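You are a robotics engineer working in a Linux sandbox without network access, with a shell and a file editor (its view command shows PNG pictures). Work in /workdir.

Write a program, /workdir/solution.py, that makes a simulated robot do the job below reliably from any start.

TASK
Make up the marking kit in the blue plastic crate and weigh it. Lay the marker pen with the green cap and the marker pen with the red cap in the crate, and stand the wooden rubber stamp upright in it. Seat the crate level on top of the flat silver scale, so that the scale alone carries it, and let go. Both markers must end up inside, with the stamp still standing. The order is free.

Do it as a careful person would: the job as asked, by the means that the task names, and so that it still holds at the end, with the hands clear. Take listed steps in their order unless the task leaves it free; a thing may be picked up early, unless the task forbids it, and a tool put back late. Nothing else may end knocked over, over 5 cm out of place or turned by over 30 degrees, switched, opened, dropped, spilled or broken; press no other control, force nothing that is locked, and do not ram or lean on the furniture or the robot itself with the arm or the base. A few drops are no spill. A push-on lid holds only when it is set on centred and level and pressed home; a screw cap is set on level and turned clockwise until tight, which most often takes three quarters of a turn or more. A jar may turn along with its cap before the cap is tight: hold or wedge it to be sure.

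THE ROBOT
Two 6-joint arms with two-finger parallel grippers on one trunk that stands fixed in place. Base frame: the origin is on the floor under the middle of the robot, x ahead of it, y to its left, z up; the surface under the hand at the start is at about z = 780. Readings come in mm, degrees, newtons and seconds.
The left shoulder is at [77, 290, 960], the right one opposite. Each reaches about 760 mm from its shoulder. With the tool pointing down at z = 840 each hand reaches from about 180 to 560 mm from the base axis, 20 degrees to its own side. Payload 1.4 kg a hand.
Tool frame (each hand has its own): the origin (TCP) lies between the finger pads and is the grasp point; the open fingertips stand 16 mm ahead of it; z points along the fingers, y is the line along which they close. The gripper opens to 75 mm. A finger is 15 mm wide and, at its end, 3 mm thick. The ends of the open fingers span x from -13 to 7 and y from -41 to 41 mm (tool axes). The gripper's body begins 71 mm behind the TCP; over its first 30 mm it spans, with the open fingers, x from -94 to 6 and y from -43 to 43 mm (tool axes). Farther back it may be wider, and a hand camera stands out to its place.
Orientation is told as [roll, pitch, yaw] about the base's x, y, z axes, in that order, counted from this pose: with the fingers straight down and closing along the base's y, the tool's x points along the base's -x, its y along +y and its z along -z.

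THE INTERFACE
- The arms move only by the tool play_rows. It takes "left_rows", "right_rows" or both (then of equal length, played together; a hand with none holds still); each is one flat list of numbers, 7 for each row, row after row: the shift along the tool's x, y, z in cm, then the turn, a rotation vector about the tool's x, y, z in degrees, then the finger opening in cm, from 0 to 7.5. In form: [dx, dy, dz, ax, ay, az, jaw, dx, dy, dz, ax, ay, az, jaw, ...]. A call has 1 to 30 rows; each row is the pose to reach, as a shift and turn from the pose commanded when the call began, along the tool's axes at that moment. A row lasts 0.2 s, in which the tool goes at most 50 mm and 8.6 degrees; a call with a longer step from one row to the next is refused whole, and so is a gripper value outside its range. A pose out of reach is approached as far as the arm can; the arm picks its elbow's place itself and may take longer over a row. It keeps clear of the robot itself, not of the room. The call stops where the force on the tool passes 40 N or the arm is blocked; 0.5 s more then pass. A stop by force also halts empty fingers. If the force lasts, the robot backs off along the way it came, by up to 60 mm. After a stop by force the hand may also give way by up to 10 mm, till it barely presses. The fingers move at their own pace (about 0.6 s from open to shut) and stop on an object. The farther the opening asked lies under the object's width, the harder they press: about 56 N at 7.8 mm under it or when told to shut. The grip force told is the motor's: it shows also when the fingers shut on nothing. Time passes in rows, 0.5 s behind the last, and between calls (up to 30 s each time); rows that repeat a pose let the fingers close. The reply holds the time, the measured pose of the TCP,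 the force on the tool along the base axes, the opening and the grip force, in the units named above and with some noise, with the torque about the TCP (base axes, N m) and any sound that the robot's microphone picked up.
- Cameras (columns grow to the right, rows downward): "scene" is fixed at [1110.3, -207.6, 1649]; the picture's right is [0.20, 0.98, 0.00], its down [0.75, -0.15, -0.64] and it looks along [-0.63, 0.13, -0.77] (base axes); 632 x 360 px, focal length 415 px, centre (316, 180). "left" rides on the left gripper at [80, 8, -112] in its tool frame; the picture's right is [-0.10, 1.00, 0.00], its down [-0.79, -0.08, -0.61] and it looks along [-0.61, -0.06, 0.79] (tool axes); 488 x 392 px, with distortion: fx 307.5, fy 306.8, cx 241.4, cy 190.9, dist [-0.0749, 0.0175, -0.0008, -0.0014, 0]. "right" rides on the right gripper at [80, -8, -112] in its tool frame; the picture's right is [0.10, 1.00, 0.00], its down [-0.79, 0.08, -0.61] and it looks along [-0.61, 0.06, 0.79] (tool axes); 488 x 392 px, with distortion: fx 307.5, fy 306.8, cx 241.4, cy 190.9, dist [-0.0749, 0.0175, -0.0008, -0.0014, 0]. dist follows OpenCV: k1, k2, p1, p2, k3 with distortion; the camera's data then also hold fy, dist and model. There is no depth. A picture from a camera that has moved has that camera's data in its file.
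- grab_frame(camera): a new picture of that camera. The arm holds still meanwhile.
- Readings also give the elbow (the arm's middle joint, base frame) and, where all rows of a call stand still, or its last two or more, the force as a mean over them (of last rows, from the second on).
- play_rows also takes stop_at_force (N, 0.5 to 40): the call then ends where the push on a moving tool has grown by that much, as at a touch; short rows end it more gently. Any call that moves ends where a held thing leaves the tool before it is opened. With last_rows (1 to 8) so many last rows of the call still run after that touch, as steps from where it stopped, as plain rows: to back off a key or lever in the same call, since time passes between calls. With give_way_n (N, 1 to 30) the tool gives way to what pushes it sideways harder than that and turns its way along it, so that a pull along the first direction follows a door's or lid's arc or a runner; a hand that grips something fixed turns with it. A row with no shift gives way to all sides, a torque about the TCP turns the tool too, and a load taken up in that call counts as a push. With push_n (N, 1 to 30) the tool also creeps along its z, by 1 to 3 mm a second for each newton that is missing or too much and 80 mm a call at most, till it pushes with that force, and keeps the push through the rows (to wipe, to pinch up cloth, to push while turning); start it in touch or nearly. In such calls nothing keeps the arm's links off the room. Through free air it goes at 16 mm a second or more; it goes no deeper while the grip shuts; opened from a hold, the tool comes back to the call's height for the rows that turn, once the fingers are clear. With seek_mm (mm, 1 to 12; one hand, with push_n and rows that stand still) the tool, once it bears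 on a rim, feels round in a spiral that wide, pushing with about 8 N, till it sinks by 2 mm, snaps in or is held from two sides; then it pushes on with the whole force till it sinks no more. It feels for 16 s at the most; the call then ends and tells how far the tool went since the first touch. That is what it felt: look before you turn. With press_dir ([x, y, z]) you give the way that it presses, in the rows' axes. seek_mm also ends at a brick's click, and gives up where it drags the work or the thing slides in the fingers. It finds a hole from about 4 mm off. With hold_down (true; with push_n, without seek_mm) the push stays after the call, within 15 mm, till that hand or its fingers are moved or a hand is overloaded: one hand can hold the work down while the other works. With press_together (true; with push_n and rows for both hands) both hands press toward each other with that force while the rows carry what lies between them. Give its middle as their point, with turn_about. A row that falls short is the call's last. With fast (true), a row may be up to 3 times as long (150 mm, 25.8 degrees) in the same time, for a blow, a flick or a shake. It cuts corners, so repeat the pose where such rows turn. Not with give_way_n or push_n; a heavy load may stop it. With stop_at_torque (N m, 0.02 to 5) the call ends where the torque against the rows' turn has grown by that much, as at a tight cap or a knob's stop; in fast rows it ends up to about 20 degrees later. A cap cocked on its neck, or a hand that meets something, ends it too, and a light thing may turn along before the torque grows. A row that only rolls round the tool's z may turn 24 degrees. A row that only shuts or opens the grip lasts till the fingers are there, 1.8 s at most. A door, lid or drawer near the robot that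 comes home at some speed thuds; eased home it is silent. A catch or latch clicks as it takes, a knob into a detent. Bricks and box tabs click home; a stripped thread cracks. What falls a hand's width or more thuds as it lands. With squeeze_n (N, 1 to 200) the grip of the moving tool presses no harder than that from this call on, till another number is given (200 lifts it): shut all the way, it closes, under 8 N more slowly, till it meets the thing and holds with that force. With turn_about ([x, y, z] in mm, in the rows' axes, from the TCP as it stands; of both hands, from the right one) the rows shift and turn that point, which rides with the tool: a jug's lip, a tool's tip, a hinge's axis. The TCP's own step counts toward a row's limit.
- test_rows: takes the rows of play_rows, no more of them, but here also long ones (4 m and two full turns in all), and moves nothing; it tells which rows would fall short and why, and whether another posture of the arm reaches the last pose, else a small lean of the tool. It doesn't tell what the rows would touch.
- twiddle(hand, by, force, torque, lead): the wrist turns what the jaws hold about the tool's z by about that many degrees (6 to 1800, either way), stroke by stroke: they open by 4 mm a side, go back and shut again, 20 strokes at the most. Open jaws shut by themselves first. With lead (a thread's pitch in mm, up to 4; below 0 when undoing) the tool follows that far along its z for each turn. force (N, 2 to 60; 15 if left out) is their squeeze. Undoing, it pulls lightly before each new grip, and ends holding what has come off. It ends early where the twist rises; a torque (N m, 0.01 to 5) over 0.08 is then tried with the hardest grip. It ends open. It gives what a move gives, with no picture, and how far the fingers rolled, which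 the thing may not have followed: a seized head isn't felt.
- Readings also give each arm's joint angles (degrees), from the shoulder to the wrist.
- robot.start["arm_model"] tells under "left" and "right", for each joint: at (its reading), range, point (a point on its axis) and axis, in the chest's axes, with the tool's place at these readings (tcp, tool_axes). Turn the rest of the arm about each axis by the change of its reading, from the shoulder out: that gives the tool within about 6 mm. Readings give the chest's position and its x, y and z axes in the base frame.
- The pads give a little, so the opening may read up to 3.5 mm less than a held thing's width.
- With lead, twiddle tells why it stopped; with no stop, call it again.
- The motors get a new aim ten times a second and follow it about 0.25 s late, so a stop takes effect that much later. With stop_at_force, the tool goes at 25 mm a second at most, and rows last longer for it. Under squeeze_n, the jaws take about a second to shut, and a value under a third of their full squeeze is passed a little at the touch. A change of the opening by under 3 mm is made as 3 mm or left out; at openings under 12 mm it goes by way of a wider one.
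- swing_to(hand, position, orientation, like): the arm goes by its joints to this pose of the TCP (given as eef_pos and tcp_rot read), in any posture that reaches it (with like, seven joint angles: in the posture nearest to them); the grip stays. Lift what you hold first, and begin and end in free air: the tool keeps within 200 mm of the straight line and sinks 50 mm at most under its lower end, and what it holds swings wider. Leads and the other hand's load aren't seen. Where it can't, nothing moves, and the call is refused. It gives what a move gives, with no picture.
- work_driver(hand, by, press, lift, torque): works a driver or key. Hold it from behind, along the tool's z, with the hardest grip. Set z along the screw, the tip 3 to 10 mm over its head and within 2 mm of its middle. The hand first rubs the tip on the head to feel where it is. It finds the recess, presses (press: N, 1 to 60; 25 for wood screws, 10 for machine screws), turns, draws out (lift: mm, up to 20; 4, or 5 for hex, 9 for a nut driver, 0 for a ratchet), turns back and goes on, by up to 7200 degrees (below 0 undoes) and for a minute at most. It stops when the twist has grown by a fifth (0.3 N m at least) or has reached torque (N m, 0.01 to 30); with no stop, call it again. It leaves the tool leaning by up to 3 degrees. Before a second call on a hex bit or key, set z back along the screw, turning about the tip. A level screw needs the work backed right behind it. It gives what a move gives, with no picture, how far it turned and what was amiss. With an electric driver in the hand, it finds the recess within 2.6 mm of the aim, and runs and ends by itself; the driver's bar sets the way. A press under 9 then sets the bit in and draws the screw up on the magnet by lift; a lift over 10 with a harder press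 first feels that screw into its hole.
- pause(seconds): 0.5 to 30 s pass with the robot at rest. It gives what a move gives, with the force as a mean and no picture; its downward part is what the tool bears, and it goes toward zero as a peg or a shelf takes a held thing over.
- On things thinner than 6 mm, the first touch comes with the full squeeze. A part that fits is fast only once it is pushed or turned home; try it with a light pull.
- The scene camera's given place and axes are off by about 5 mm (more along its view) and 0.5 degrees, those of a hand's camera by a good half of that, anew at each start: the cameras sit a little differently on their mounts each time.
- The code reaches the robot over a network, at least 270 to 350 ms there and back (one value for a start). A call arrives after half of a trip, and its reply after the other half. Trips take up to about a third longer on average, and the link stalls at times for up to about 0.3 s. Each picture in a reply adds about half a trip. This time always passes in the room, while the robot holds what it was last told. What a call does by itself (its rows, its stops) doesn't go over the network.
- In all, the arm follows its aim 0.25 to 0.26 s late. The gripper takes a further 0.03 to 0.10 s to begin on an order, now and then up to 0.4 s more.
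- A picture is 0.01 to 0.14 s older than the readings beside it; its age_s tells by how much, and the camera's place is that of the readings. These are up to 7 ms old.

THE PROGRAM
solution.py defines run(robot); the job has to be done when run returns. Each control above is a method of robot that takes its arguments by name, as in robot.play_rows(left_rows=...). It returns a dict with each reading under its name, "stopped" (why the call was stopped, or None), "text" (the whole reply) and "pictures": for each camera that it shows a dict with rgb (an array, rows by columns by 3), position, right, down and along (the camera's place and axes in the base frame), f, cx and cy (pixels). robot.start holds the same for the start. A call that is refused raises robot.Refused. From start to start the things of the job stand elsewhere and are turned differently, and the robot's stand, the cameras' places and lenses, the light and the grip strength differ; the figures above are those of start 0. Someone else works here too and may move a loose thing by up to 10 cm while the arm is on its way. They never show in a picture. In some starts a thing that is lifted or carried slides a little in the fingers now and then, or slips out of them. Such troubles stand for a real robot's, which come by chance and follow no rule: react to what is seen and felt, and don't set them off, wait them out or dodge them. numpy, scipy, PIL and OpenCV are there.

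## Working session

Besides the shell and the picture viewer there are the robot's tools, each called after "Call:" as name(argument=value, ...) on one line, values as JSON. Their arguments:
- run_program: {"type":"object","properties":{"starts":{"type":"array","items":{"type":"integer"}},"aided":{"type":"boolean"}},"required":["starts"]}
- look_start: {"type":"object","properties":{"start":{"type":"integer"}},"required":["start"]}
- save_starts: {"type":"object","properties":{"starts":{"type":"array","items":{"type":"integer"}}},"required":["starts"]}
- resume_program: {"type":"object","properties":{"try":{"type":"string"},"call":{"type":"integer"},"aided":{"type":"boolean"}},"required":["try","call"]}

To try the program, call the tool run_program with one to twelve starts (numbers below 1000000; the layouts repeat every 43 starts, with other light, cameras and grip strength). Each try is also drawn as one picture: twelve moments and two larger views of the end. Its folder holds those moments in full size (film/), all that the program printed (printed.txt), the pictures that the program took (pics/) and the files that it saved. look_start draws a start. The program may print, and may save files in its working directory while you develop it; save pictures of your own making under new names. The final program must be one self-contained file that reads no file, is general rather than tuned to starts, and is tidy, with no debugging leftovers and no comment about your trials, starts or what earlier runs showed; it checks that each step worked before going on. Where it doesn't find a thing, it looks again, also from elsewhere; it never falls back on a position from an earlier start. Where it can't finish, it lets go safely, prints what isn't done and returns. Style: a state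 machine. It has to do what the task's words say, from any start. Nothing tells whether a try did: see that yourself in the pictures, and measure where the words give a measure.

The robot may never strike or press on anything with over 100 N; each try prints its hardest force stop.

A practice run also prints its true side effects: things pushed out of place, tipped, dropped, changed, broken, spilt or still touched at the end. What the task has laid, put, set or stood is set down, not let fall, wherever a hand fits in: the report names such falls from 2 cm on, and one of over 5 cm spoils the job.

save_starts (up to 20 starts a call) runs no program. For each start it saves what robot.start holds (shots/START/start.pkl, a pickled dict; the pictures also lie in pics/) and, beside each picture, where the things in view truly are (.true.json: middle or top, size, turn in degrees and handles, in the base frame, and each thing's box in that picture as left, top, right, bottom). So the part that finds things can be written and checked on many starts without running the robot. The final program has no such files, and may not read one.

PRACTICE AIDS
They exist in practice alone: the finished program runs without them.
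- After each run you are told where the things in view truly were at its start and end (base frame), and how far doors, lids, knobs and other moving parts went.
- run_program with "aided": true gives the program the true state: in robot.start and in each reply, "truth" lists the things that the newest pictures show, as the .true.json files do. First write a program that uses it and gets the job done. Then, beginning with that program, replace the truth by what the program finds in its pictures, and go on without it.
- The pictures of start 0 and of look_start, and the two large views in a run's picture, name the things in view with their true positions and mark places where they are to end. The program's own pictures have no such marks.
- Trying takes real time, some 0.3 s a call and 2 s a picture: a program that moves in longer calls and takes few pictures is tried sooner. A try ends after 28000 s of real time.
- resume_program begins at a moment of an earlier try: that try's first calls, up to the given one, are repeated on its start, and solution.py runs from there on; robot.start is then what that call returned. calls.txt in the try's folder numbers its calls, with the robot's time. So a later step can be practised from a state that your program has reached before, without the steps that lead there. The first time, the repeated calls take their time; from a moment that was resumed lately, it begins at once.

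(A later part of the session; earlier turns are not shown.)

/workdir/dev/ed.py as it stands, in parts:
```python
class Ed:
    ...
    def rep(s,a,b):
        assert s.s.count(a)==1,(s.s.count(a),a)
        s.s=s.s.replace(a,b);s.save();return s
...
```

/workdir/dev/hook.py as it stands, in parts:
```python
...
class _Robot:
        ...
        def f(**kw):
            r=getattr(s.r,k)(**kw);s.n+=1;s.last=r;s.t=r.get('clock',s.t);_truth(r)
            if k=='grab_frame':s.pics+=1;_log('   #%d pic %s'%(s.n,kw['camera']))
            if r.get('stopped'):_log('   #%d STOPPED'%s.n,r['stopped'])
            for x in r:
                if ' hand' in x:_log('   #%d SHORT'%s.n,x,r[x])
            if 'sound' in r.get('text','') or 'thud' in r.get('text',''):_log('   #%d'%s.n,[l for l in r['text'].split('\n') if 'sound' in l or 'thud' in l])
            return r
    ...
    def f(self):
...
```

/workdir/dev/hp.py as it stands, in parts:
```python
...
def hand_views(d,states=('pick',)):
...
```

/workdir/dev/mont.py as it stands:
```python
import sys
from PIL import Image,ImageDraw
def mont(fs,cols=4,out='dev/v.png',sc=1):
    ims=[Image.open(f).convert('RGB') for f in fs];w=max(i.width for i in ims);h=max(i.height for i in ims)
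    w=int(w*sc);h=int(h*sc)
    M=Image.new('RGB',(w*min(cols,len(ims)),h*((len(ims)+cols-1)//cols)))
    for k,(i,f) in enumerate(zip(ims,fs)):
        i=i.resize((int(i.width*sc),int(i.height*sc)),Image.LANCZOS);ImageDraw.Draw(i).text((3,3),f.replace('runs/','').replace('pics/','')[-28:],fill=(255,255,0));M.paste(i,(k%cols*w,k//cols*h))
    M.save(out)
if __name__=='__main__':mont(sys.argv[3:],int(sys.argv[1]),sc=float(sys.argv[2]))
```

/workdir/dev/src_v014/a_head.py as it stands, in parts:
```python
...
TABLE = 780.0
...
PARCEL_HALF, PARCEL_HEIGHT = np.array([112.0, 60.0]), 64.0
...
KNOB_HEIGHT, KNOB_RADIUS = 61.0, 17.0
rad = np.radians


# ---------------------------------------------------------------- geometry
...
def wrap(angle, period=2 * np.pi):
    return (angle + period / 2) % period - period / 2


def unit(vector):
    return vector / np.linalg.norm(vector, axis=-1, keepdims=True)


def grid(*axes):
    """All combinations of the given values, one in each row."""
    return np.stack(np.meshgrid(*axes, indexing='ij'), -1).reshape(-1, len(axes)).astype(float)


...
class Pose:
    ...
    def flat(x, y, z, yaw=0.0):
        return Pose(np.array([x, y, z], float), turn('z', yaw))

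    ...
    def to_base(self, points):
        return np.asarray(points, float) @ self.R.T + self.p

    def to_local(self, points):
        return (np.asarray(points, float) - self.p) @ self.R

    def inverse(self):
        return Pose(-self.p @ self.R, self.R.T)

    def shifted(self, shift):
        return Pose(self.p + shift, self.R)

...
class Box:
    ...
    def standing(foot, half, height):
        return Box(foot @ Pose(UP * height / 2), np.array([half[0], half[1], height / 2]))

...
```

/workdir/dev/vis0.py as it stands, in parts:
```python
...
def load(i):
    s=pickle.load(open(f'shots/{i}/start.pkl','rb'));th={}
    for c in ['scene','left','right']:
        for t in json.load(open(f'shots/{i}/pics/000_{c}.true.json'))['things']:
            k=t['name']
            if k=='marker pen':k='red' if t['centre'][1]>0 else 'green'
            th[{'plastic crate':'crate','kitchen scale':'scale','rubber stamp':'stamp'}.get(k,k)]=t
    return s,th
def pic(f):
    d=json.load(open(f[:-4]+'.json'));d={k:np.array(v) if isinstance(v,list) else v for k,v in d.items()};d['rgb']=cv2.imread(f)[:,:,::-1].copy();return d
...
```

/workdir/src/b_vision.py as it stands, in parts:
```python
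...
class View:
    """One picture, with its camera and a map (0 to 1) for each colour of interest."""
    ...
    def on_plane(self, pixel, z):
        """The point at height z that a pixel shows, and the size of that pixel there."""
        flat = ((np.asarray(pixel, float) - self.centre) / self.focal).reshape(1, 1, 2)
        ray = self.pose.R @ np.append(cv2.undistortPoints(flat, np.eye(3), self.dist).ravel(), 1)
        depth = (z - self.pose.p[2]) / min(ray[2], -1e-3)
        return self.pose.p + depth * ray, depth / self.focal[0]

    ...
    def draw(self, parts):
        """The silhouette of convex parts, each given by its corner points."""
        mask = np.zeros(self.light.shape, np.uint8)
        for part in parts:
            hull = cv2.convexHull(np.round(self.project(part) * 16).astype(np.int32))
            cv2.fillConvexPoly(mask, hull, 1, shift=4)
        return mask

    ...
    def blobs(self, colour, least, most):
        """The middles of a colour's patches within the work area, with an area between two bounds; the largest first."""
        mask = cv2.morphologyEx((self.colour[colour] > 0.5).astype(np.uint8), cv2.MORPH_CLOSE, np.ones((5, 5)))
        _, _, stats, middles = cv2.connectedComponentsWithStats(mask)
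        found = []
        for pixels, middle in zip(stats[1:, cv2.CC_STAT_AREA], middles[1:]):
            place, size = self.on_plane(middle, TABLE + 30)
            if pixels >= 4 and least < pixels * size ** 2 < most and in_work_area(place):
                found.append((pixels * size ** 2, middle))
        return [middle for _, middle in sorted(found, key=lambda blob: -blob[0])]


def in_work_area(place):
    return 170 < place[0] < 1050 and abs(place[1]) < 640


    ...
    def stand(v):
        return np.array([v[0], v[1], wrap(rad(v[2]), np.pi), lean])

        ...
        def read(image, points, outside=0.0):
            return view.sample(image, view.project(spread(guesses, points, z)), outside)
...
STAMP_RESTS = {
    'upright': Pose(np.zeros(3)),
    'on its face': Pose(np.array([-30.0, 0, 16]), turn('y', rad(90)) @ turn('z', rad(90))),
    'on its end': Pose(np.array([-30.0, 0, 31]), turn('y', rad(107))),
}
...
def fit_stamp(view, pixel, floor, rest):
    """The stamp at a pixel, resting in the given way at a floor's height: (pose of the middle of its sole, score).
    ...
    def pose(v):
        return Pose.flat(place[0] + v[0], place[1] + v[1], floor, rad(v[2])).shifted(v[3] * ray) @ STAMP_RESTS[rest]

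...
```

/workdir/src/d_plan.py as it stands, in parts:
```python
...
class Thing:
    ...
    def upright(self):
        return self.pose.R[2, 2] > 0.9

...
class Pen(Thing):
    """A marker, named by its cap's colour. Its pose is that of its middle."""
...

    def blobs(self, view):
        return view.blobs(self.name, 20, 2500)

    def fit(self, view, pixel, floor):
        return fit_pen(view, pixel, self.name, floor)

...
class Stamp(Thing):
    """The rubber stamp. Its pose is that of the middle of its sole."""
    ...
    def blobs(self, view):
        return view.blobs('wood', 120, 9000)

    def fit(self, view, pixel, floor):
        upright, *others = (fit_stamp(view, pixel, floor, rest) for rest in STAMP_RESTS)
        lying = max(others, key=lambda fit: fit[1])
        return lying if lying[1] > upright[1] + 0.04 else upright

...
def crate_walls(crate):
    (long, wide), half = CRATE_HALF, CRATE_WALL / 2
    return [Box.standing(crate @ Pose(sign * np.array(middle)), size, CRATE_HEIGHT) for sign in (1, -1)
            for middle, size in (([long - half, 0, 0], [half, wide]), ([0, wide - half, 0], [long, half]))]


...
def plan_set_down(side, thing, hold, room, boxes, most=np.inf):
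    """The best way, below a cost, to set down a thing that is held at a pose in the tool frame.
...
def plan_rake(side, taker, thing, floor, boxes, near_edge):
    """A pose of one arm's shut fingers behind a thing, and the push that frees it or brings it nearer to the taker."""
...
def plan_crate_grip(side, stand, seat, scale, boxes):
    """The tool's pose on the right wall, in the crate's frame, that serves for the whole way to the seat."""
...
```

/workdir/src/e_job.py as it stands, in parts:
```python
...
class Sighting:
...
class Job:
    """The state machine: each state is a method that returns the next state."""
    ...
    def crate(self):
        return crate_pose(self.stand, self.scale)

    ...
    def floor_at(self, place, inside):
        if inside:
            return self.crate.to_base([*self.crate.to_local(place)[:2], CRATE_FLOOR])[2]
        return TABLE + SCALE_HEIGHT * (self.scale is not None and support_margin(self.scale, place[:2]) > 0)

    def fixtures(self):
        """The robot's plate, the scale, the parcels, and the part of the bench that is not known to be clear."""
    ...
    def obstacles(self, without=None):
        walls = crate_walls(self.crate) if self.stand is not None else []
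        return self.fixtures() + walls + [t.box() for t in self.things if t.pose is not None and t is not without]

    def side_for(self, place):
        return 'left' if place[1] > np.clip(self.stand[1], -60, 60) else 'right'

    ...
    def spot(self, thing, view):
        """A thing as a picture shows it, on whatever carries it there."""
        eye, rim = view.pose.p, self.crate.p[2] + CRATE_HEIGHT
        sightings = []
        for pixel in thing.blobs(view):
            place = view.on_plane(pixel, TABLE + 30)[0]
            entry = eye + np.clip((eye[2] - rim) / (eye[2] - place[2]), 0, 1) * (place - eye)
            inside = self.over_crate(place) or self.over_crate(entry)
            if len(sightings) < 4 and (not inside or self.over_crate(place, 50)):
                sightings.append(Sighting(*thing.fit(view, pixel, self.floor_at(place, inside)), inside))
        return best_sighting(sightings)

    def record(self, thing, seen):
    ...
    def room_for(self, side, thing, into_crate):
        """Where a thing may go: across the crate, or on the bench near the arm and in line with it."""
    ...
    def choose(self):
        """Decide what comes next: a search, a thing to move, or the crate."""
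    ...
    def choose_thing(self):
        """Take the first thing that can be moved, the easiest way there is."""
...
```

```bash
cd /workdir; cat dev/hook.py; cat dev/tw.py; cat dev/s.sh; ls runs | tail -20
```

```text
# ======== dev hook
import time as _time
_T={};_DQ=False
_L=open('log.txt','w')
def _log(*a):
    print(*a,file=_L,flush=True)
def _f(v,n=0):return '['+' '.join('%.*f'%(n,x) for x in np.ravel(v))+']'
def _truth(r):
    for t in r.get('truth') or []:
        k={'plastic crate':'crate','kitchen scale':'scale','rubber stamp':'stamp'}.get(t['name'],t['name'])
        if k=='marker pen':
            c=np.array(t['centre']);known=[n for n in('red','green') if n in _T]
            pens=[u for u in r['truth'] if u['name']=='marker pen']
            if len(known)<2:k='red' if c[1]>0 else 'green'
            elif len(pens)==2:
                o=np.array([u for u in pens if u is not t][0]['centre']);P=_T.get('_p') or {n:np.array(_T[n]['centre']) for n in known}
                d=lambda a,b:np.sqrt(np.linalg.norm(a-b))
                k='red' if d(c,P['red'])+d(o,P['green'])<d(c,P['green'])+d(o,P['red']) else 'green'
            else:
                k=min(known,key=lambda n:np.linalg.norm(c-_T[n]['centre']))
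                if _T.get('_held') in known and np.linalg.norm(c-_T[k]['centre'])>15:k=_T['_held']
        _T[k]=t
    if 'red' in _T and 'green' in _T:_T['_p']={n:np.array(_T[n]['centre']) for n in('red','green')}
class _Robot:
    def __init__(s,r):s.r=r;s.start=r.start;s.Refused=r.Refused;s.n=0;s.last=r.start;s.pics=0;s.t=0;_truth(r.start)
    def __getattr__(s,k):
        def f(**kw):
            r=getattr(s.r,k)(**kw);s.n+=1;s.last=r;s.t=r.get('clock',s.t);_truth(r)
            if k=='grab_frame':s.pics+=1;_log('   #%d pic %s'%(s.n,kw['camera']))
            if r.get('stopped'):_log('   #%d STOPPED'%s.n,r['stopped'])
            for x in r:
                if ' hand' in x:_log('   #%d SHORT'%s.n,x,r[x])
            if 'sound' in r.get('text','') or 'thud' in r.get('text',''):_log('   #%d'%s.n,[l for l in r['text'].split('\n') if 'sound' in l or 'thud' in l])
            return r
        return f
def _wrap_state(name):
    g=getattr(Job,name)
    def f(self):
        _log('%s #%d t=%.0f'%(name,self.robot.n,self.robot.t),self.thing.name if self.thing and name in('pick','search','rake') else '')
        if name=='pick':
            _T['_held']=self.thing.name
            _log('   plan cost %.1f tilt %.0f into=%s tool'%(self.plan.cost,np.degrees(np.arccos(-self.plan.tool.R[2,2])),self.into_crate),_f(self.plan.tool.p),self.side[0]+' sq%d'%self.plan.squeeze)
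        if name=='set_down':_log('   plan cost %.1f tilt %.0f'%(self.plan.cost,np.degrees(np.arccos(min(1,-self.plan.tool.R[2,2])))),'at',_f(self.crate.to_local(self.plan.thing.p)))
        if name=='grip_crate':_log('   goal',_f(self.goal*[1,1,57.3,57.3]))
        try:return g(self)
        except Exception as e:_log('   !!',repr(e));raise
    f.__name__=name;setattr(Job,name,f)
for _n in 'begin survey search search_scale choose choose_thing rake pick carry set_down grip_crate raise_crate draw_crate lower_crate check_kit recover finish'.split():_wrap_state(_n)
_spot=Job.spot
def _spot2(self,thing,view):
    s=_spot(self,thing,view);pose,score=s.pose,s.score;t=_T.get(thing.name);o='   spot %s %.2f'%(thing.name,score)
    if pose is not None:
        c=pose.to_base(UP*39*(thing.name=='stamp'))
        o+=' '+_f(pose.p)+' yaw %.0f up %.1f%s'%(np.degrees(pose.yaw),pose.R[2,2],' IN'*s.inside)
        if t:o+=' err '+_f(c[:2]-t['centre'][:2])+' %.0f'%np.degrees(wrap(pose.yaw-rad(t['yaw']),np.pi))
    if t:o+=' | true %s tilt %s'%(_f(t['centre']),t.get('tilt'))
    _log(o);return s
Job.spot=_spot2
_fc=Job.find_crate
def _fc2(self,view,*a):
    c=_fc(self,view,*a);t=_T.get('crate');o='   crate '+_f(self.stand*[1,1,57.3,57.3],1)
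    if t:o+=' err '+_f(self.crate.to_base([0,0,85])-t['centre'])+' %.1f'%np.degrees(wrap(self.stand[2]-rad(t['yaw']),np.pi))+' tilt %s'%t.get('tilt')
    if self.arm is not None and len(self.arm.load) and self.thing.name in _T:
        t=_T[self.thing.name];h=self.hold.p if self.thing.name!='stamp' else self.hold.to_base(UP*39)
        o+='\n   held: model '+_f(h)+' true '+_f(self.arm.pose.to_local(t['centre']))+' tilt %s'%t.get('tilt')
    if a and 'scale' in _T:o+=' scale '+_f(_T['scale']['centre'][:2])+(' stamp %s'%_T['stamp'].get('tilt') if 'stamp' in _T else '')
    _log(o);return c
Job.find_crate=_fc2
def _logged(name,fmt):
    g=globals()[name]
    def f(*a,**k):
        r=g(*a,**k);_log('   '+name,fmt(r,a));return r
    globals()[name]=f
_logged('fit_rim',lambda r,a:_f((a[1].inverse()@r[0]).p,1)+' %.1f %.2f'%(np.degrees((a[1].inverse()@r[0]).yaw),r[1]))
_logged('fit_plate',lambda r,a:_f(r[0].p)+' %.0f %.2f'%(np.degrees(r[0].yaw),r[1])+(' true '+_f(_T['scale']['centre']) if 'scale' in _T and a[1] is SCALE_HALF else ''))
_logged('plan_crate_grip',lambda r,a:'%.1f '%r.cost+_f(r.tool.p)+' tilt %.0f'%np.degrees(np.arccos(-r.tool.R[2,2])))
_play=Arm.play
def _play2(self,poses,*a,**k):
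    r=_play(self,poses,*a,**k);g=poses[-1];l=self.robot.last
    _log('   #%d %s n=%d at'%(self.robot.n,self.side[0],len(poses)),_f(self.pose.p),'off',_f(self.read.p-g.p),_f(Rotation.from_matrix(self.read.R@g.R.T).as_rotvec(degrees=True)),*(['dq',_f(np.degrees(self.joints-inverse(self.side,g.p,g.R)[0]),1)] if _DQ else []),'F',_f(l[self.side+'_ft_force']),'w %.1f'%self.width)
    return r
Arm.play=_play2
_nudge=Arm.nudge
def _nudge2(self,goal,*a):
    _nudge(self,goal,*a);_log('      nudge miss',_f(self.pose.p-goal.p,1))
Arm.nudge=_nudge2
def run(robot):
    job=Job(_Robot(robot));job.run()
    print('calls',job.robot.n,'pics',job.robot.pics,'clock',job.robot.t,'setbacks',job.setbacks)
exec(open('dev/hp.py').read())
V=pickle.load(open('dev/views.pkl','rb'))
def widths(v,pose,colour):
    out=[]
    s=np.arange(-18,18.1,.25)
    for xs,img in ((np.linspace(26,58,5),v.colour[colour]),(np.linspace(-52,8,5),None)):
        c=pose.to_base(grid(xs,[0],[0]));n=unit(np.cross(c-v.pose.p,pose.R[:,0]))
        px=v.project(c[:,None]+s[:,None]*n[:,None]);w=[]
        for row in px:
            if v.sample(v.hidden,row,1).any():continue
            if img is None:
                l=v.sample(v.light,row);lo=max(l[:12].mean(),l[-12:].mean());a=(np.exp(l)-np.exp(lo))/max(np.exp(np.percentile(l,80))-np.exp(lo),1)/.7
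            else:a=v.sample(img,row)
            i=np.nonzero(a>.5)[0]
            if len(i):w.append(s[i[-1]]-s[i[0]])
        out.append(np.median(w) if w else np.nan)
    return out
rows=[];prev=None
for h in V:
    if h['name']=='stamp' or h['state']!='pick':prev=None;continue
    v=View(pic(h['file']));v.hidden=h['hidden'];floor=780 if h['true'][2]<795 else 792
    r=[fit_pen(v,px,h['name'],floor) for px in v.blobs(h['name'],20,2500)[:3]]
    if not r:prev=None;continue
    p,s=max(r,key=lambda f:f[1]);ray=unit(p.p-v.pose.p);t=ray[:2]/ray[2];w=widths(v,p,h['name'])
    cur=(h,p,t,w,v.pose.p[2]-p.p[2],np.degrees(np.arccos(-ray[2])))
    if prev and prev[0]['name']==h['name'] and 20<np.linalg.norm(prev[0]['tool'][0]-h['tool'][0])<60 and prev[0]['file'][:16]==h['file'][:16]:
        d=t-prev[2];dz=-(p.p[:2]-prev[1].p[:2])@d/(d@d+(2/8)**2)
        e=(p.p-h['true'])[:2]@unit(-t)
        rows.append((cur[5],h['file'][5:].split('/')[0].replace('_start','s'),h['name'][0],dz,np.linalg.norm(d),e,prev[3],w,prev[4],cur[4]));prev=None
    else:prev=cur
rows.sort(key=lambda r:r[0]);pickle.dump(rows,open('dev/tw.pkl','wb'))
W=np.array([r[6]+r[7] for r in rows if r[0]<35]);print(np.nanmedian(W,0),np.nanstd(W,0),len(W))
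c,b=np.nanmedian(W[:,[0,2]]),np.nanmedian(W[:,[1,3]])
for r in rows:
    if r[0]>48:print('%d %s %s tri %.0f (%.1f) e%.0f cap %.0f %.0f bar %.0f %.0f'%(*r[:6],r[8]*(1-c/r[6][0]),r[9]*(1-c/r[7][0]),r[8]*(1-b/r[6][1]),r[9]*(1-b/r[7][1])),end='; ')
#!/bin/bash
# short summary of logs: dev/s.sh runs/009*
for d in "$@"; do echo "== $d"; grep -E "^[a-z]|!!|STOPPED|SHORT|plan cost|thud|sound" $d/log.txt | grep -vE "^(choose|survey|begin|carry|draw_crate|lower_crate|raise_crate)" | sed -E 's/ t=[0-9]+//; s/^ +//; s/plan cost/c/; s/into=True tool//; s/into=False tool/RELAY/' | tr '\n' ';' | cut -c1-1500; echo; done
018_start11
018_start14
018_start19
018_start21
018_start22
018_start24
019_start11
019_start14
019_start19
019_start22
019_start23
019_start24
020_start13
020_start14
020_start19
020_start2
020_start25
020_start26
020_start27
020_start28
```

```bash
cd /workdir; grep -vE "^   #[0-9]+ [lr] n=|nudge miss|fit_plate" runs/020_start27/log.txt | sed -n '1,200p' | grep -E "stamp|^[a-z]|!!|crate \[|plan cost" | cut -c1-150 | sed -n '1,20p;48,100p'; ls runs/020_start27
```

```text
begin #0 t=0 
   crate [603.8 -58.2 0.4 0.0] err [13 1 0] -0.6 tilt 0
survey #0 t=0 
   crate [603.8 -57.1 0.3 0.0] err [13 2 0] -0.7 tilt 0
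   spot stamp 0.63 [490 168 811] yaw -12 up -0.3 err [-4 17] -58 | true [457 159 819] tilt 0
choose #5 t=10 
grip_crate #5 t=10 
   crate [603.8 -57.1 0.3 0.0] err [13 2 0] -0.7 tilt 0
   crate [603.5 -59.5 0.7 0.0] err [12 0 0] -0.3 tilt 0
draw_crate #14 t=28 
   crate [552.6 -66.3 -3.6 0.0] err [12 1 0] 0.4 tilt 0 scale [639 -377] stamp 0
   crate [471.5 -56.0 -1.6 0.0] err [13 -1 0] 0.4 tilt 0 scale [639 -377] stamp 0
lower_crate #18 t=35 
survey #21 t=41 
   crate [470.4 -54.6 -2.0 0.0] err [11 0 0] 0.0 tilt 0
   spot stamp 0.63 [487 167 811] yaw -15 up -0.3 err [-6 18] -61 | true [457 159 819] tilt 0
choose #24 t=46 
choose_thing #24 t=46 
pick #24 t=46 green
   plan cost 0.4 tilt 0 into=True tool [396 -409 796] r sq40
   spot stamp 0.80 [912 153 811] yaw -163 up -0.3 err [490 5] -29 | true [457 159 819] tilt 0
choose #79 t=185 
choose_thing #79 t=185 
rake #79 t=185 stamp
   !! Setback('the stamp is out of reach')
recover #79 t=185 
survey #81 t=192 
   crate [471.0 -54.5 -2.1 0.0] err [12 1 0] -0.1 tilt 0
   spot stamp 0.62 [486 167 811] yaw -14 up -0.3 err [-7 17] -60 | true [457 159 819] tilt 0
choose #84 t=198 
choose_thing #84 t=198 
rake #84 t=198 stamp
   !! Setback('the stamp is out of reach')
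recover #84 t=198 
survey #85 t=203 
   crate [471.0 -54.5 -2.1 0.0] err [12 1 0] -0.1 tilt 0
   spot stamp 0.61 [487 167 811] yaw -14 up -0.3 err [-7 17] -60 | true [457 159 819] tilt 0
choose #86 t=203 
grip_crate #86 t=203 
   crate [471.0 -54.5 -2.1 0.0] err [12 1 0] -0.1 tilt 0
   crate [471.5 -55.8 -1.4 0.0] err [13 0 0] 0.6 tilt 0
raise_crate #95 t=220 
   crate [475.1 -51.5 -1.8 11.0] err [16 -0 3] 0.2 tilt 10 scale [639 -377] stamp 0
   crate [471.8 -50.8 -2.3 11.0] err [13 0 2] -0.3 tilt 10 scale [639 -377] stamp 0
draw_crate #99 t=226 
   crate [495.9 -101.1 2.8 11.0] err [12 1 1] -0.2 tilt 10 scale [639 -377] stamp 0
   crate [526.3 -172.1 1.5 11.0] err [10 0 0] -0.5 tilt 11 scale [639 -377] stamp 0
   crate [563.7 -237.6 0.3 11.0] err [8 1 1] -0.7 tilt 10 scale [639 -377] stamp 0
   crate [601.8 -298.2 0.6 11.0] err [10 1 1] -0.4 tilt 10 scale [639 -377] stamp 0
   crate [631.2 -357.4 0.9 8.0] err [10 2 4] -0.1 tilt 7 scale [639 -377] stamp 0
lower_crate #109 t=244 
   crate [637.8 -368.3 -0.2 3.0] err [7 3 0] -1.2 tilt 3 scale [639 -377] stamp 0
   crate [635.7 -368.9 -0.5 0.0] err [6 2 -2] -1.5 tilt 1 scale [639 -377] stamp 0
   crate [638.5 -369.7 -0.7 0.0] err [8 2 -1] -1.7 tilt 0 scale [639 -377] stamp 0
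survey #118 t=258 
   crate [638.5 -371.0 -0.4 0.0] err [8 2 0] -1.4 tilt 0
   spot stamp 0.81 [467 167 780] yaw 38 up 1.0 err [10 8] -8 | true [457 159 819] tilt 0
choose #121 t=264 
check_kit #121 t=264 
survey #126 t=281 
   crate [638.5 -371.0 -0.4 0.0] err [8 2 0] -1.4 tilt 0
   spot stamp 0.82 [469 164 780] yaw 46 up 1.0 err [12 5] -0 | true [457 159 819] tilt 0
choose #129 t=288 
finish #129 t=288 
calls.txt
film
film.png
log.txt
pics
printed.txt
solution.py
```

```bash
cd /workdir; grep -nE "stamp|^[a-z]|!!|plan cost|pic " runs/020_start27/log.txt | awk -F: '$1>0' | grep -A40 "set_down.*" | tail -0; awk '/#6[0-9] t=/{f=1} f' runs/020_start27/log.txt | grep -E "stamp|^[a-z]|!!|plan cost|pic " | head -32 | cut -c1-140; ls runs/020_start27/pics | head -50 | tr '\n' ' '; cat dev/pics.py; cat dev/hp.py
```

```text
carry #60 t=131 
   #63 pic scene
set_down #64 t=143 
   plan cost 0.9 tilt 31 at [-120 -41 21]
   #69 pic left
survey #69 t=150 
   #73 pic scene
   spot stamp 0.62 [485 168 811] yaw -15 up -0.3 err [-8 18] -61 | true [457 159 819] tilt 0
choose #73 t=160 
choose_thing #73 t=160 
pick #73 t=160 stamp
   plan cost 22.6 tilt 49 into=False tool [436 180 793] l sq20
   #76 pic left
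   spot stamp 0.83 [755 339 811] yaw 49 up -0.3 err [274 152] 3 | true [457 159 819] tilt 0
choose #76 t=174 
choose_thing #76 t=174 
pick #76 t=174 stamp
   plan cost 20.7 tilt 50 into=False tool [719 297 793] l sq20
   #79 pic left
   spot stamp 0.80 [912 153 811] yaw -163 up -0.3 err [490 5] -29 | true [457 159 819] tilt 0
choose #79 t=185 
choose_thing #79 t=185 
rake #79 t=185 stamp
   !! Setback('the stamp is out of reach')
recover #79 t=185 
survey #81 t=192 
   #84 pic scene
   spot stamp 0.62 [486 167 811] yaw -14 up -0.3 err [-7 17] -60 | true [457 159 819] tilt 0
choose #84 t=198 
choose_thing #84 t=198 
rake #84 t=198 stamp
   !! Setback('the stamp is out of reach')
000_left.json 000_left.png 000_right.json 000_right.png 000_scene.json 000_scene.png 006_scene.json 006_scene.png 010_scene.json 010_scene.png 011_right.json 011_right.png 017_scene.json 017_scene.png 019_scene.json 019_scene.png 021_scene.json 021_scene.png 028_scene.json 028_scene.png 032_right.json 032_right.png 035_right.json 035_right.png 045_scene.json 045_scene.png 052_right.json 052_right.png 057_scene.json 057_scene.png 061_left.json 061_left.png 064_left.json 064_left.png 078_scene.json 078_scene.png 085_left.json 085_left.png 090_scene.json 090_scene.png 094_left.json 094_left.png 098_left.json 098_left.png 104_scene.json 104_scene.png 106_scene.json 106_scene.png 109_scene.json 109_scene.png # dev/pics.py run call1 call2 ... -> montage of pictures taken at those call numbers
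import sys,glob,os,re,subprocess
d=sys.argv[1];files=sorted(f for f in glob.glob(d+'/pics/*.png') if not os.path.basename(f).startswith('000'))
nums=[int(m[1]) for m in re.finditer(r'#(\d+) pic',open(d+'/log.txt').read())]
sel=[files[nums.index(int(a))] for a in sys.argv[3:]]
subprocess.run(['python3','dev/mont.py',sys.argv[2],'1']+sel);print(sel)
import glob,re,os
exec(open('dev/vis0.py').read())
for f in 'a_head b_vision c_motion d_plan'.split():exec(open(f'src/{f}.py').read())
def hand_views(d,states=('pick',)):
    files=sorted(f for f in glob.glob(d+'/pics/*.png') if not os.path.basename(f).startswith('000'))
    k=-1;state='';w=75;out=[];lines=open(d+'/log.txt').read().split('\n')
    for n,l in enumerate(lines):
        if re.match('[a-z]',l):state=l
        m=re.search(r' w ([\d.]+)$',l)
        if m:w=float(m[1])
        if ' pic ' in l:k+=1
        m=re.match(r'   spot (\w+) ([\d.]+).*true \[(.*)\] tilt (\S+)',l)
        if m and state.split()[0] in states and 'scene' not in files[k]:
            side='left' if 'left' in files[k] else 'right';v=View(pic(files[k]))
            ax=np.array([[-.1*SIDES[side],1,0],[-.79,-.08*SIDES[side],-.61],[-.61,-.06*SIDES[side],.79]]).T
            tool=v.pose@Pose(np.array([80,8*SIDES[side],-112.]),Rotation.from_matrix(ax).as_matrix()).inverse()
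            finger=np.vstack([grid([-9,8],[-1.5,5],[17]),grid([-45,6],[-1.5,30],[-60])])+[0,w/2,0]
            v.hidden=v.draw([tool.to_base(p) for p in [finger,finger*[1,-1,1],grid([-95,6],[-68,68],[-59,-110])]])
            end=[x for x in lines[n:n+9] if re.search(r'n=4 at .* w (1\d|2\d|3[0-5])',x)]
            out.append(dict(file=files[k],view=v,tool=tool,name=m[1],true=np.array(m[3].split(),float),state=state,tilt=m[4],end=re.search(r'at \S+ \S+ (\d+)\] off \S+ \S+ (\S+)\].* w (.*)',end[0]).groups() if end else ''))
    return out
```

```bash
cd /workdir; python3 - <<'P'
import cv2,numpy as np
d='runs/020_start27/pics/'
a=cv2.imread(d+'078_scene.png');b=cv2.imread(d+'085_left.png');c=cv2.imread(d+'094_left.png')
print(a.shape)
a=cv2.resize(a[60:260,250:500],None,fx=1.96,fy=1.96,interpolation=cv2.INTER_CUBIC)
cv2.imwrite('dev/v.png',np.hstack([a[:392],b,c]))
P
grep -n "#76 pic" -B6 runs/020_start27/log.txt | cut -c1-120
```

```text
(360, 632, 3)
140-choose #73 t=160 
141-choose_thing #73 t=160 
142-pick #73 t=160 stamp
143-   plan cost 22.6 tilt 49 into=False tool [436 180 793] l sq20
144-   #74 l n=2 at [211 427 1063] off [1 1 0] [0 -0 -0] F [0 -2 -1] w 74.9
145-   #75 l n=15 at [362 222 859] off [2 3 3] [0 -0 1] F [-1 0 2] w 74.9
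146:   #76 pic left
```

View /workdir/dev/v.png

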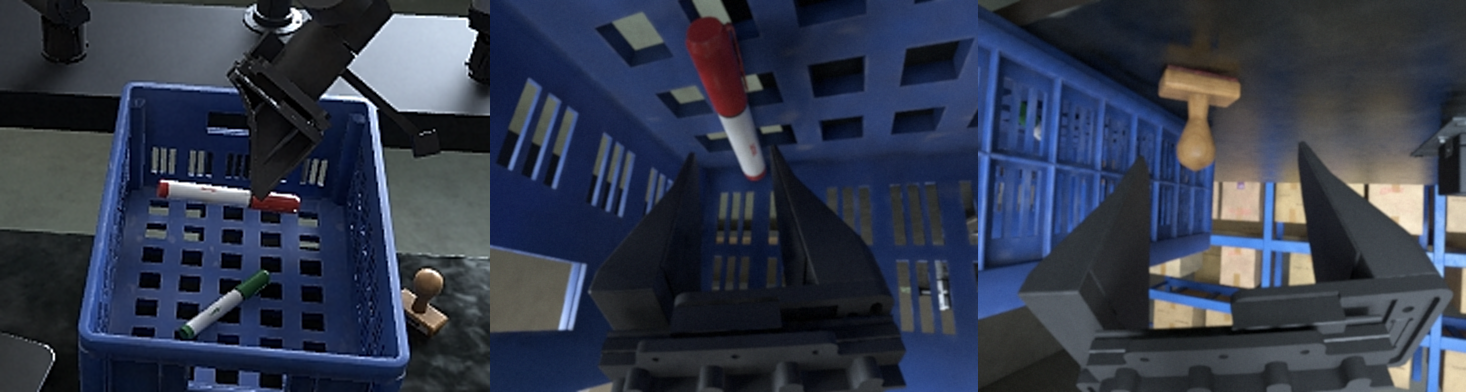

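```bash
cd /workdir; cat > dev/t27.py <<'P'
exec(open('dev/hp.py').read())
H=[h for h in hand_views('runs/020_start27') if h['name']=='stamp']
for h in H:
    v=h['view'];print(h['file'],v.pose.p.round())
    for px in v.blobs('wood',120,9000)[:4]:
        pl=v.on_plane(px,810)[0];r=unit(pl-v.pose.p)
        print('  px',px.round(),pl.round(),'dip %.0f'%np.degrees(np.arcsin(-r[2])),[(f[0].p.round().tolist(),round(f[1],2)) for f in (fit_stamp(v,px,780,k) for k in STAMP_RESTS)])
v=View(pic('runs/020_start27/pics/078_scene.png'))
for px in v.blobs('wood',120,9000)[:4]:print(px,[(f[0].p.round().tolist(),round(f[1],2)) for f in (fit_stamp(v,px,780,k) for k in STAMP_RESTS)])
P
python3 dev/t27.py; cat dev/ts.py dev/ts2.py; cat dev/allviews.py
```

```text
runs/020_start27/pics/094_left.png [242. 274. 878.]
  px [222.  97.] [402. 187. 810.] dip 21 [([434.0, 169.0, 780.0], np.float64(0.78)), ([416.0, 184.0, 796.0], np.float64(0.58)), ([452.0, 168.0, 811.0], np.float64(0.67))]
  px [399. 183.] [850. 319. 810.] dip 6 [([786.0, 335.0, 780.0], np.float64(0.39)), ([958.0, 355.0, 796.0], np.float64(0.74)), ([889.0, 297.0, 811.0], np.float64(0.69))]
  px [261. 178.] [818.  66. 810.] dip 6 [([704.0, 112.0, 780.0], np.float64(0.26)), ([933.0, 31.0, 796.0], np.float64(0.39)), ([790.0, 86.0, 811.0], np.float64(0.54))]
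runs/020_start27/pics/098_left.png [532. 184. 877.]
  px [ 19. 102.] [984. 152. 810.] dip 8 [([917.0, 162.0, 780.0], np.float64(0.41)), ([1073.0, 154.0, 796.0], np.float64(0.48)), ([987.0, 148.0, 811.0], np.float64(0.73))]
[467.32442748 214.47709924] [([466.0, 173.0, 780.0], np.float64(0.57)), ([483.0, 161.0, 796.0], np.float64(0.54)), ([489.0, 167.0, 811.0], np.float64(0.62))]
exec(open('dev/hp.py').read())
V=pickle.load(open('dev/views.pkl','rb'))
pass
S=[]
for h in V:
    if h['name']!='stamp' or h['tilt']!='0' or h['state']!='pick':continue
    v=View(pic(h['file']));v.hidden=h['hidden'];floor=h['true'][2]-39
    b=v.blobs('wood',120,9000)
    if not b:continue
    px=min(b,key=lambda p:np.linalg.norm(v.on_plane(p,floor+35)[0]-h['true']))
    S.append((v,px,floor,h))
o=simplex
last=[None]
def simplex(*a):
    r=o(*a);last[0]=r[0];return r
out=[]
for v,px,floor,h in S:
    p,s=fit_stamp(v,px,floor,'upright');pl=v.on_plane(px,floor+35)[0];ray=unit(pl-v.pose.p)
    out.append([np.degrees(np.arccos(-ray[2])),np.linalg.norm(pl-v.pose.p),last[0][3],last[0][3]*ray[2],s*100])
out=np.array(out);out=out[out[:,0].argsort()]
print('; '.join(' '.join('%d'%x for x in r) for r in out))
ims=[]
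G=[]
for v,px,floor,h in S:
    pl=v.on_plane(px,floor+35)[0];ray=unit(pl-v.pose.p)
    if np.degrees(np.arccos(-ray[2]))>59.5:G.append((v,px,floor,h,ray))
for v,px,floor,h,ray in G[::2][:9]:
    p,s=fit_stamp(v,px,floor,'upright');p=p.shifted(last[0][3]*ray[2]*UP)
    rgb=pic(h['file'])['rgb'].copy();dr=stamp_silhouette(v,p);m=stamp_patch(v,*v.on_plane(px,floor+35))
    ys,xs=np.nonzero(dr);cy,cx=int(ys.mean()),int(xs.mean())
    crop=lambda a:np.pad(a,((110,110),(55,55))+((0,0),)*(a.ndim-2))[cy:cy+220,cx:cx+110]
    ims.append(np.vstack([crop(rgb),np.dstack([crop(m)*255,crop(dr)*255,crop(v.hidden)*200]).astype(np.uint8)]))
cv2.imwrite('dev/v.png',np.hstack(ims)[...,::-1])
exec(open('dev/hp.py').read())
import json
o=[]
for d in sorted(glob.glob('shots/*'),key=lambda d:int(d[6:]))[::1]:
    f=d+'/pics/000_scene.png';v=View(pic(f));T=json.load(open(f.replace('.png','.true.json')))
    T=T if isinstance(T,list) else T.get('things',T)
    t=[x for x in T if x['name']=='rubber stamp']
    r={k:fit_stamp(v,780,k) for k in STAMP_RESTS};p=r['upright'][0]
    if p is None:o.append('%s none%s'%(d[6:],'!'*bool(t)));continue
    o.append('%s %s %s'%(d[6:],'/'.join('%d'%(100*r[k][1]) for k in r),'e%d,%d'%(np.linalg.norm(p.p[:2]-t[0]['centre'][:2]),np.degrees(wrap(p.yaw-rad(t[0]['yaw']),np.pi))) if t else 'NOT'))
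print('; '.join(o))
exec(open('dev/hp.py').read())
out=[]
for d in sorted(glob.glob('runs/0[12][045]_*')):
    if d<'runs/008' or not os.path.exists(d+'/log.txt') or d.startswith('runs/013'):continue
    for h in hand_views(d,('pick','search','set_down','check_kit')):
        out.append(dict(file=h['file'],hidden=h['view'].hidden,tool=(h['tool'].p,h['tool'].R),name=h['name'],true=h['true'],state=h['state'].split()[0],tilt=h['tilt']))
pickle.dump(out,open('dev/views.pkl','wb'));print(len(out))
```

```bash
cd /workdir; cat dev/tl.py; cat dev/ed.py; ls dev/*.py | tr '\n' ' '; cat dev/vis0.py | head -20
```

```text
import sys,time,numpy as np
sys.path.insert(0,'.')
from solution import *
rng=np.random.default_rng(int(sys.argv[1]))
def job(x,y):
    j=Job.__new__(Job);j.things=[Pen('green'),Pen('red'),Stamp('stamp')];j.stand=np.array([x,y,0,0.]);j.scale=Pose.flat(x+20,y-300,TABLE);j.parcels=[]
    j.near_edge,j.left_edge=x-190,y+300
    for t,(a,b) in zip(j.things,((0,-25),(-110,-15))):t.pose=j.crate@Pose.flat(a,b,21,1.8)
    return j
o=[]
for i in range(int(sys.argv[2])):
    j=job(rng.uniform(470,560),rng.uniform(-40,120));s=j.things[2];rest=['on its face','on its end'][i%2];inside=i%4>1
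    p=j.crate.to_base([rng.uniform(-60,130),rng.uniform(10,95),12]) if inside else j.crate.to_base([rng.uniform(-120,80),rng.uniform(195,330),0])
    yaw=rng.uniform(-np.pi,np.pi);s.pose=Pose.flat(*p,yaw)@STAMP_RESTS[rest];t=time.time()
    r=[(c.cost,side[0],into) for c,side,into in j.options(s)]
    if all(np.isinf(c[0]) for c in r):
        c,push=plan_rake('left','left',s,p[2],j.obstacles(s),j.near_edge);o.append('RAKE %.0f %s'%(c.cost,push if push is None else push[:2].round()))
    o.append('%s%s %d,%d y%d: %s %ds'%(rest[7],'I'*inside,*j.crate.to_local(p)[:2],np.degrees(yaw),'/'.join('%.0f'%c[0] for c in r),time.time()-t))
print('; '.join(o))
class Ed:
    def __init__(s,p):s.p='/workdir/'+p;s.s=open(s.p).read()
    def rep(s,a,b):
        assert s.s.count(a)==1,(s.s.count(a),a)
        s.s=s.s.replace(a,b);s.save();return s
    def cut(s,a,b,new):
        i=s.s.index(a);j=s.s.index(b,i+1) if b else len(s.s);s.s=s.s[:i]+new+s.s[j:];s.save();return s
    def save(s):open(s.p,'w').write(s.s)
dev/allviews.py dev/collect.py dev/droop.py dev/e1.py dev/ed.py dev/exp1.py dev/exp2.py dev/hook.py dev/hp.py dev/kin.py dev/lay.py dev/lib0.py dev/mont.py dev/ov.py dev/pics.py dev/shape.py dev/t.py dev/t27.py dev/tl.py dev/tp.py dev/ts.py dev/ts2.py dev/tv.py dev/tw.py dev/vis0.py import numpy as np,cv2,pickle,json
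def load(i):
    s=pickle.load(open(f'shots/{i}/start.pkl','rb'));th={}
    for c in ['scene','left','right']:
        for t in json.load(open(f'shots/{i}/pics/000_{c}.true.json'))['things']:
            k=t['name']
            if k=='marker pen':k='red' if t['centre'][1]>0 else 'green'
            th[{'plastic crate':'crate','kitchen scale':'scale','rubber stamp':'stamp'}.get(k,k)]=t
    return s,th
def pic(f):
    d=json.load(open(f[:-4]+'.json'));d={k:np.array(v) if isinstance(v,list) else v for k,v in d.items()};d['rgb']=cv2.imread(f)[:,:,::-1].copy();return d
def proj(c,P):
    d=P-c['position'];z=d@c['along'];x=d@c['right']/z;y=d@c['down']/z
    if 'dist' in c:
        k1,k2,p1,p2,k3=c['dist'];r=x*x+y*y;g=1+k1*r+k2*r*r+k3*r**3
        x,y=x*g+2*p1*x*y+p2*(r+2*x*x),y*g+p1*(r+2*y*y)+2*p2*x*y
    return np.stack([c['cx']+c['f']*x,c['cy']+c.get('fy',c['f'])*y],-1)
def rect(c,ctr,yaw,z,w,h,res):
    u,v=np.meshgrid((np.arange(int(w/res))+.5)*res-w/2,h/2-(np.arange(int(h/res))+.5)*res);a=np.radians(yaw)
    P=np.stack([ctr[0]+u*np.cos(a)-v*np.sin(a),ctr[1]+u*np.sin(a)+v*np.cos(a),0*u+z],-1);m=proj(c,P).astype(np.float32)
```

```bash
cd /workdir; python3 - <<'P'
import sys;sys.path.insert(0,'dev')
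from ed import Ed
Ed('src/b_vision.py').rep('''            if pixels >= 4 and least < pixels * size ** 2 < most and in_work_area(place):''','''            steep = unit(self.pose.p - place)[2] > np.sin(LEAST_DIP)
            if pixels >= 4 and least < pixels * size ** 2 < most and steep and in_work_area(place):''')
Ed('src/a_head.py').rep('rad = np.radians\n','rad = np.radians\nLEAST_DIP = rad(12)\n')
Ed('src/b_vision.py').rep('''    def blobs(self''','''    def screened(self, walls, place):
        """This picture, with those of the crate's walls that stand before a place marked as unseen."""
        corners = grid([-1, 1], [-1, 1], [-1, 1])
        between = [wall.pose.to_base(corners * (wall.half + 8)) for wall in walls
                   if wall.pose.to_local([self.pose.p, place])[:, wall.half.argmin()].prod() < 0]
        view = copy.copy(self)
        blue = cv2.dilate((self.colour['blue'] > 0.3).astype(np.uint8), np.ones((3, 3)))
        view.hidden = self.hidden | (self.draw(between) & blue)
        return view

    def blobs(self''')
Ed('src/e_job.py').rep('''                sightings.append(Sighting(*thing.fit(view, pixel, self.floor_at(place, inside)), inside))''','''                unscreened = view.screened(crate_walls(self.crate), place)
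                sightings.append(Sighting(*thing.fit(unscreened, pixel, self.floor_at(place, inside)), inside))''')
Ed('src/d_plan.py').rep('''        upright, *others = (fit_stamp(view, pixel, floor, rest) for rest in STAMP_RESTS)
        lying = max(others, key=lambda fit: fit[1])
        return lying if lying[1] > upright[1] + 0.04 else upright''','''        """The rest that fits best; that the stamp lies is sure only from near by."""
        upright, *others = (fit_stamp(view, pixel, floor, rest) for rest in STAMP_RESTS)
        pose, score = max(others, key=lambda fit: fit[1])
        if score < upright[1] + 0.04:
            return upright
        return pose, score if view.on_plane(pixel, floor)[1] < 2 else min(score, self.sure_score)''')
P
dev/build.sh dev; cat > dev/sim.py <<'P'
# kinematic dry run of the planning on seen layouts: dev/sim.py [jitter seed] layouts...
import sys,time,pickle,numpy as np
exec(open('dev/vis0.py').read())
for f in 'a_head b_vision c_motion d_plan e_job'.split():exec(open(f'src/{f}.py').read())
def mkjob(crate,scale,green,red,stamp):
    j=Job.__new__(Job);j.things=[Pen('green'),Pen('red'),Stamp('stamp')];j.stand=np.array([crate[0],crate[1],wrap(rad(crate[2]),np.pi),0.])
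    j.scale=Pose.flat(scale[0],scale[1],TABLE,rad(scale[2]));j.parcels=[Box.standing(Pose.flat(*j.scale.p[:2]+[100,-230],TABLE),PARCEL_HALF,PARCEL_HEIGHT)]
    j.near_edge,j.left_edge=j.stand[0]-170,j.stand[1]+230;j.into_crate=j.to_scale=j.checked=False;j.crate_grips=0
    for t,p in zip(j.things,(green,red,stamp)):j.record(t,Sighting(Pose.flat(p[0],p[1],TABLE+t.rise,rad(p[2])),.9,False))
    return j
def dry(j):
    o=[]
    for _ in range(14):
        s=j.choose()
        if s==j.grip_crate:
            g=plan_crate_grip('right',j.stand,j.goal,j.scale,j.fixtures());j.crate_grips+=1
            o.append('%s%.0f'%('SEAT' if j.to_scale else 'pull%d:'%(j.goal-j.stand)[0],g.cost))
            if j.to_scale:break
            j.stand=j.goal
            for t in j.things:
                if t.in_crate is not None:t.pose=j.crate@t.in_crate
            continue
        s=j.choose_thing();t=j.thing
        if s==j.rake:
            near=j.side_for(t.pose.p)
            c,push=plan_rake(near,near,t,TABLE,j.obstacles(t),j.near_edge);o.append('RAKE%s %.0f'%(t.name[0],c.cost))
            if push is None:break
            t.pose=t.pose.shifted(push);continue
        g=j.plan;hold=g.tool.inverse()@g.thing;t.pose=None
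        l=plan_set_down(j.side,t,hold,j.room_for(j.side,t,j.into_crate),j.obstacles())
        o.append('%s%s%s%.0f/%d'%(t.name[0],'' if j.into_crate else 'R','k'*(g.squeeze<30),g.cost,np.degrees(np.arccos(min(1,-g.tool.R[2,2])))))
        t.relays+=not j.into_crate;j.record(t,Sighting(l.thing,.9,j.into_crate))
    return ' '.join(o)
def layout(i):
    s,T=load(i);return [np.array([*T[k]['centre'][:2],T[k]['yaw']]) for k in('crate','scale','green','red','stamp')]
if __name__=='__main__':
    for i in sys.argv[1:]:
        try:print(i,dry(mkjob(*layout(int(i)))),end='; ',flush=True)
        except KeyError as e:print(i,'missing',e,end='; ')
P
export OMP_NUM_THREADS=1; time (python3 dev/sim.py $(seq 0 14) > /tmp/a & python3 dev/sim.py $(seq 15 28) > /tmp/b; wait); cat /tmp/a /tmp/b
```

```text
1627 solution.py
0 pull-160:1 g0/0 r2/10 s4/30 SEAT1; 1 pull-90:1 g4/14 r3/23 s3/22 SEAT0; 2 pull-90:2 g3/16 r6/23 sk21/32 SEAT2; 3 pull-50:1 g1/7 s1/14 RAKEr 25 r5/22 SEAT1; 4 pull-80:1 g1/7 r3/23 sR16/19 s2/22 SEAT1; 5 pull-140:1 g1/10 s10/14 r6/38 SEAT1; 6 g3/7 r2/23 s4/9 SEAT1; 7 pull-130:1 g1/14 s6/45 RAKEr 22 r5/15 SEAT1; 8 g2/29 r6/25 s3/7 SEAT1; 9 g3/14 r6/22 s4/9 SEAT1; 10 pull-150:2 g2/0 r7/38 s9/38 SEAT1; 11 g4/15 r3/22 s4/31 SEAT0; 12 pull-160:2 g1/7 r5/38 s7/33 SEAT1; 13 g3/20 r8/21 s4/24 SEAT1; 14 pull-110:1 g0/0 r8/15 s2/29 SEAT1; 15 g1/0 r8/37 s2/30 SEAT1; 16 pull-90:1 g1/0 rR13/37 r2/22 s2/29 SEAT1; 17 g1/0 r2/0 s6/24 SEAT1; 18 g0/0 r2/23 s3/29 SEAT0; 19 g3/7 r9/26 s7/26 SEAT1; 20 g6/15 r3/23 s3/29 SEAT1; 21 g2/7 r5/15 s3/30 SEAT1; 22 g1/0 r4/10 s10/21 SEAT0; 23 g2/0 r6/26 s10/16 SEAT1; 24 g1/7 r2/10 s6/14 SEAT0; 25 g1/7 r4/30 s2/22 SEAT0; 26 g2/14 r4/26 s4/37 SEAT1; 27 pull-120:1 g0/0 r5/30 s4/16 SEAT1; 28 pull-70:1 g2/7 r8/40 s3/14 SEAT1; 
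real	3m24.020s
user	6m32.110s
sys	0m4.278s
```

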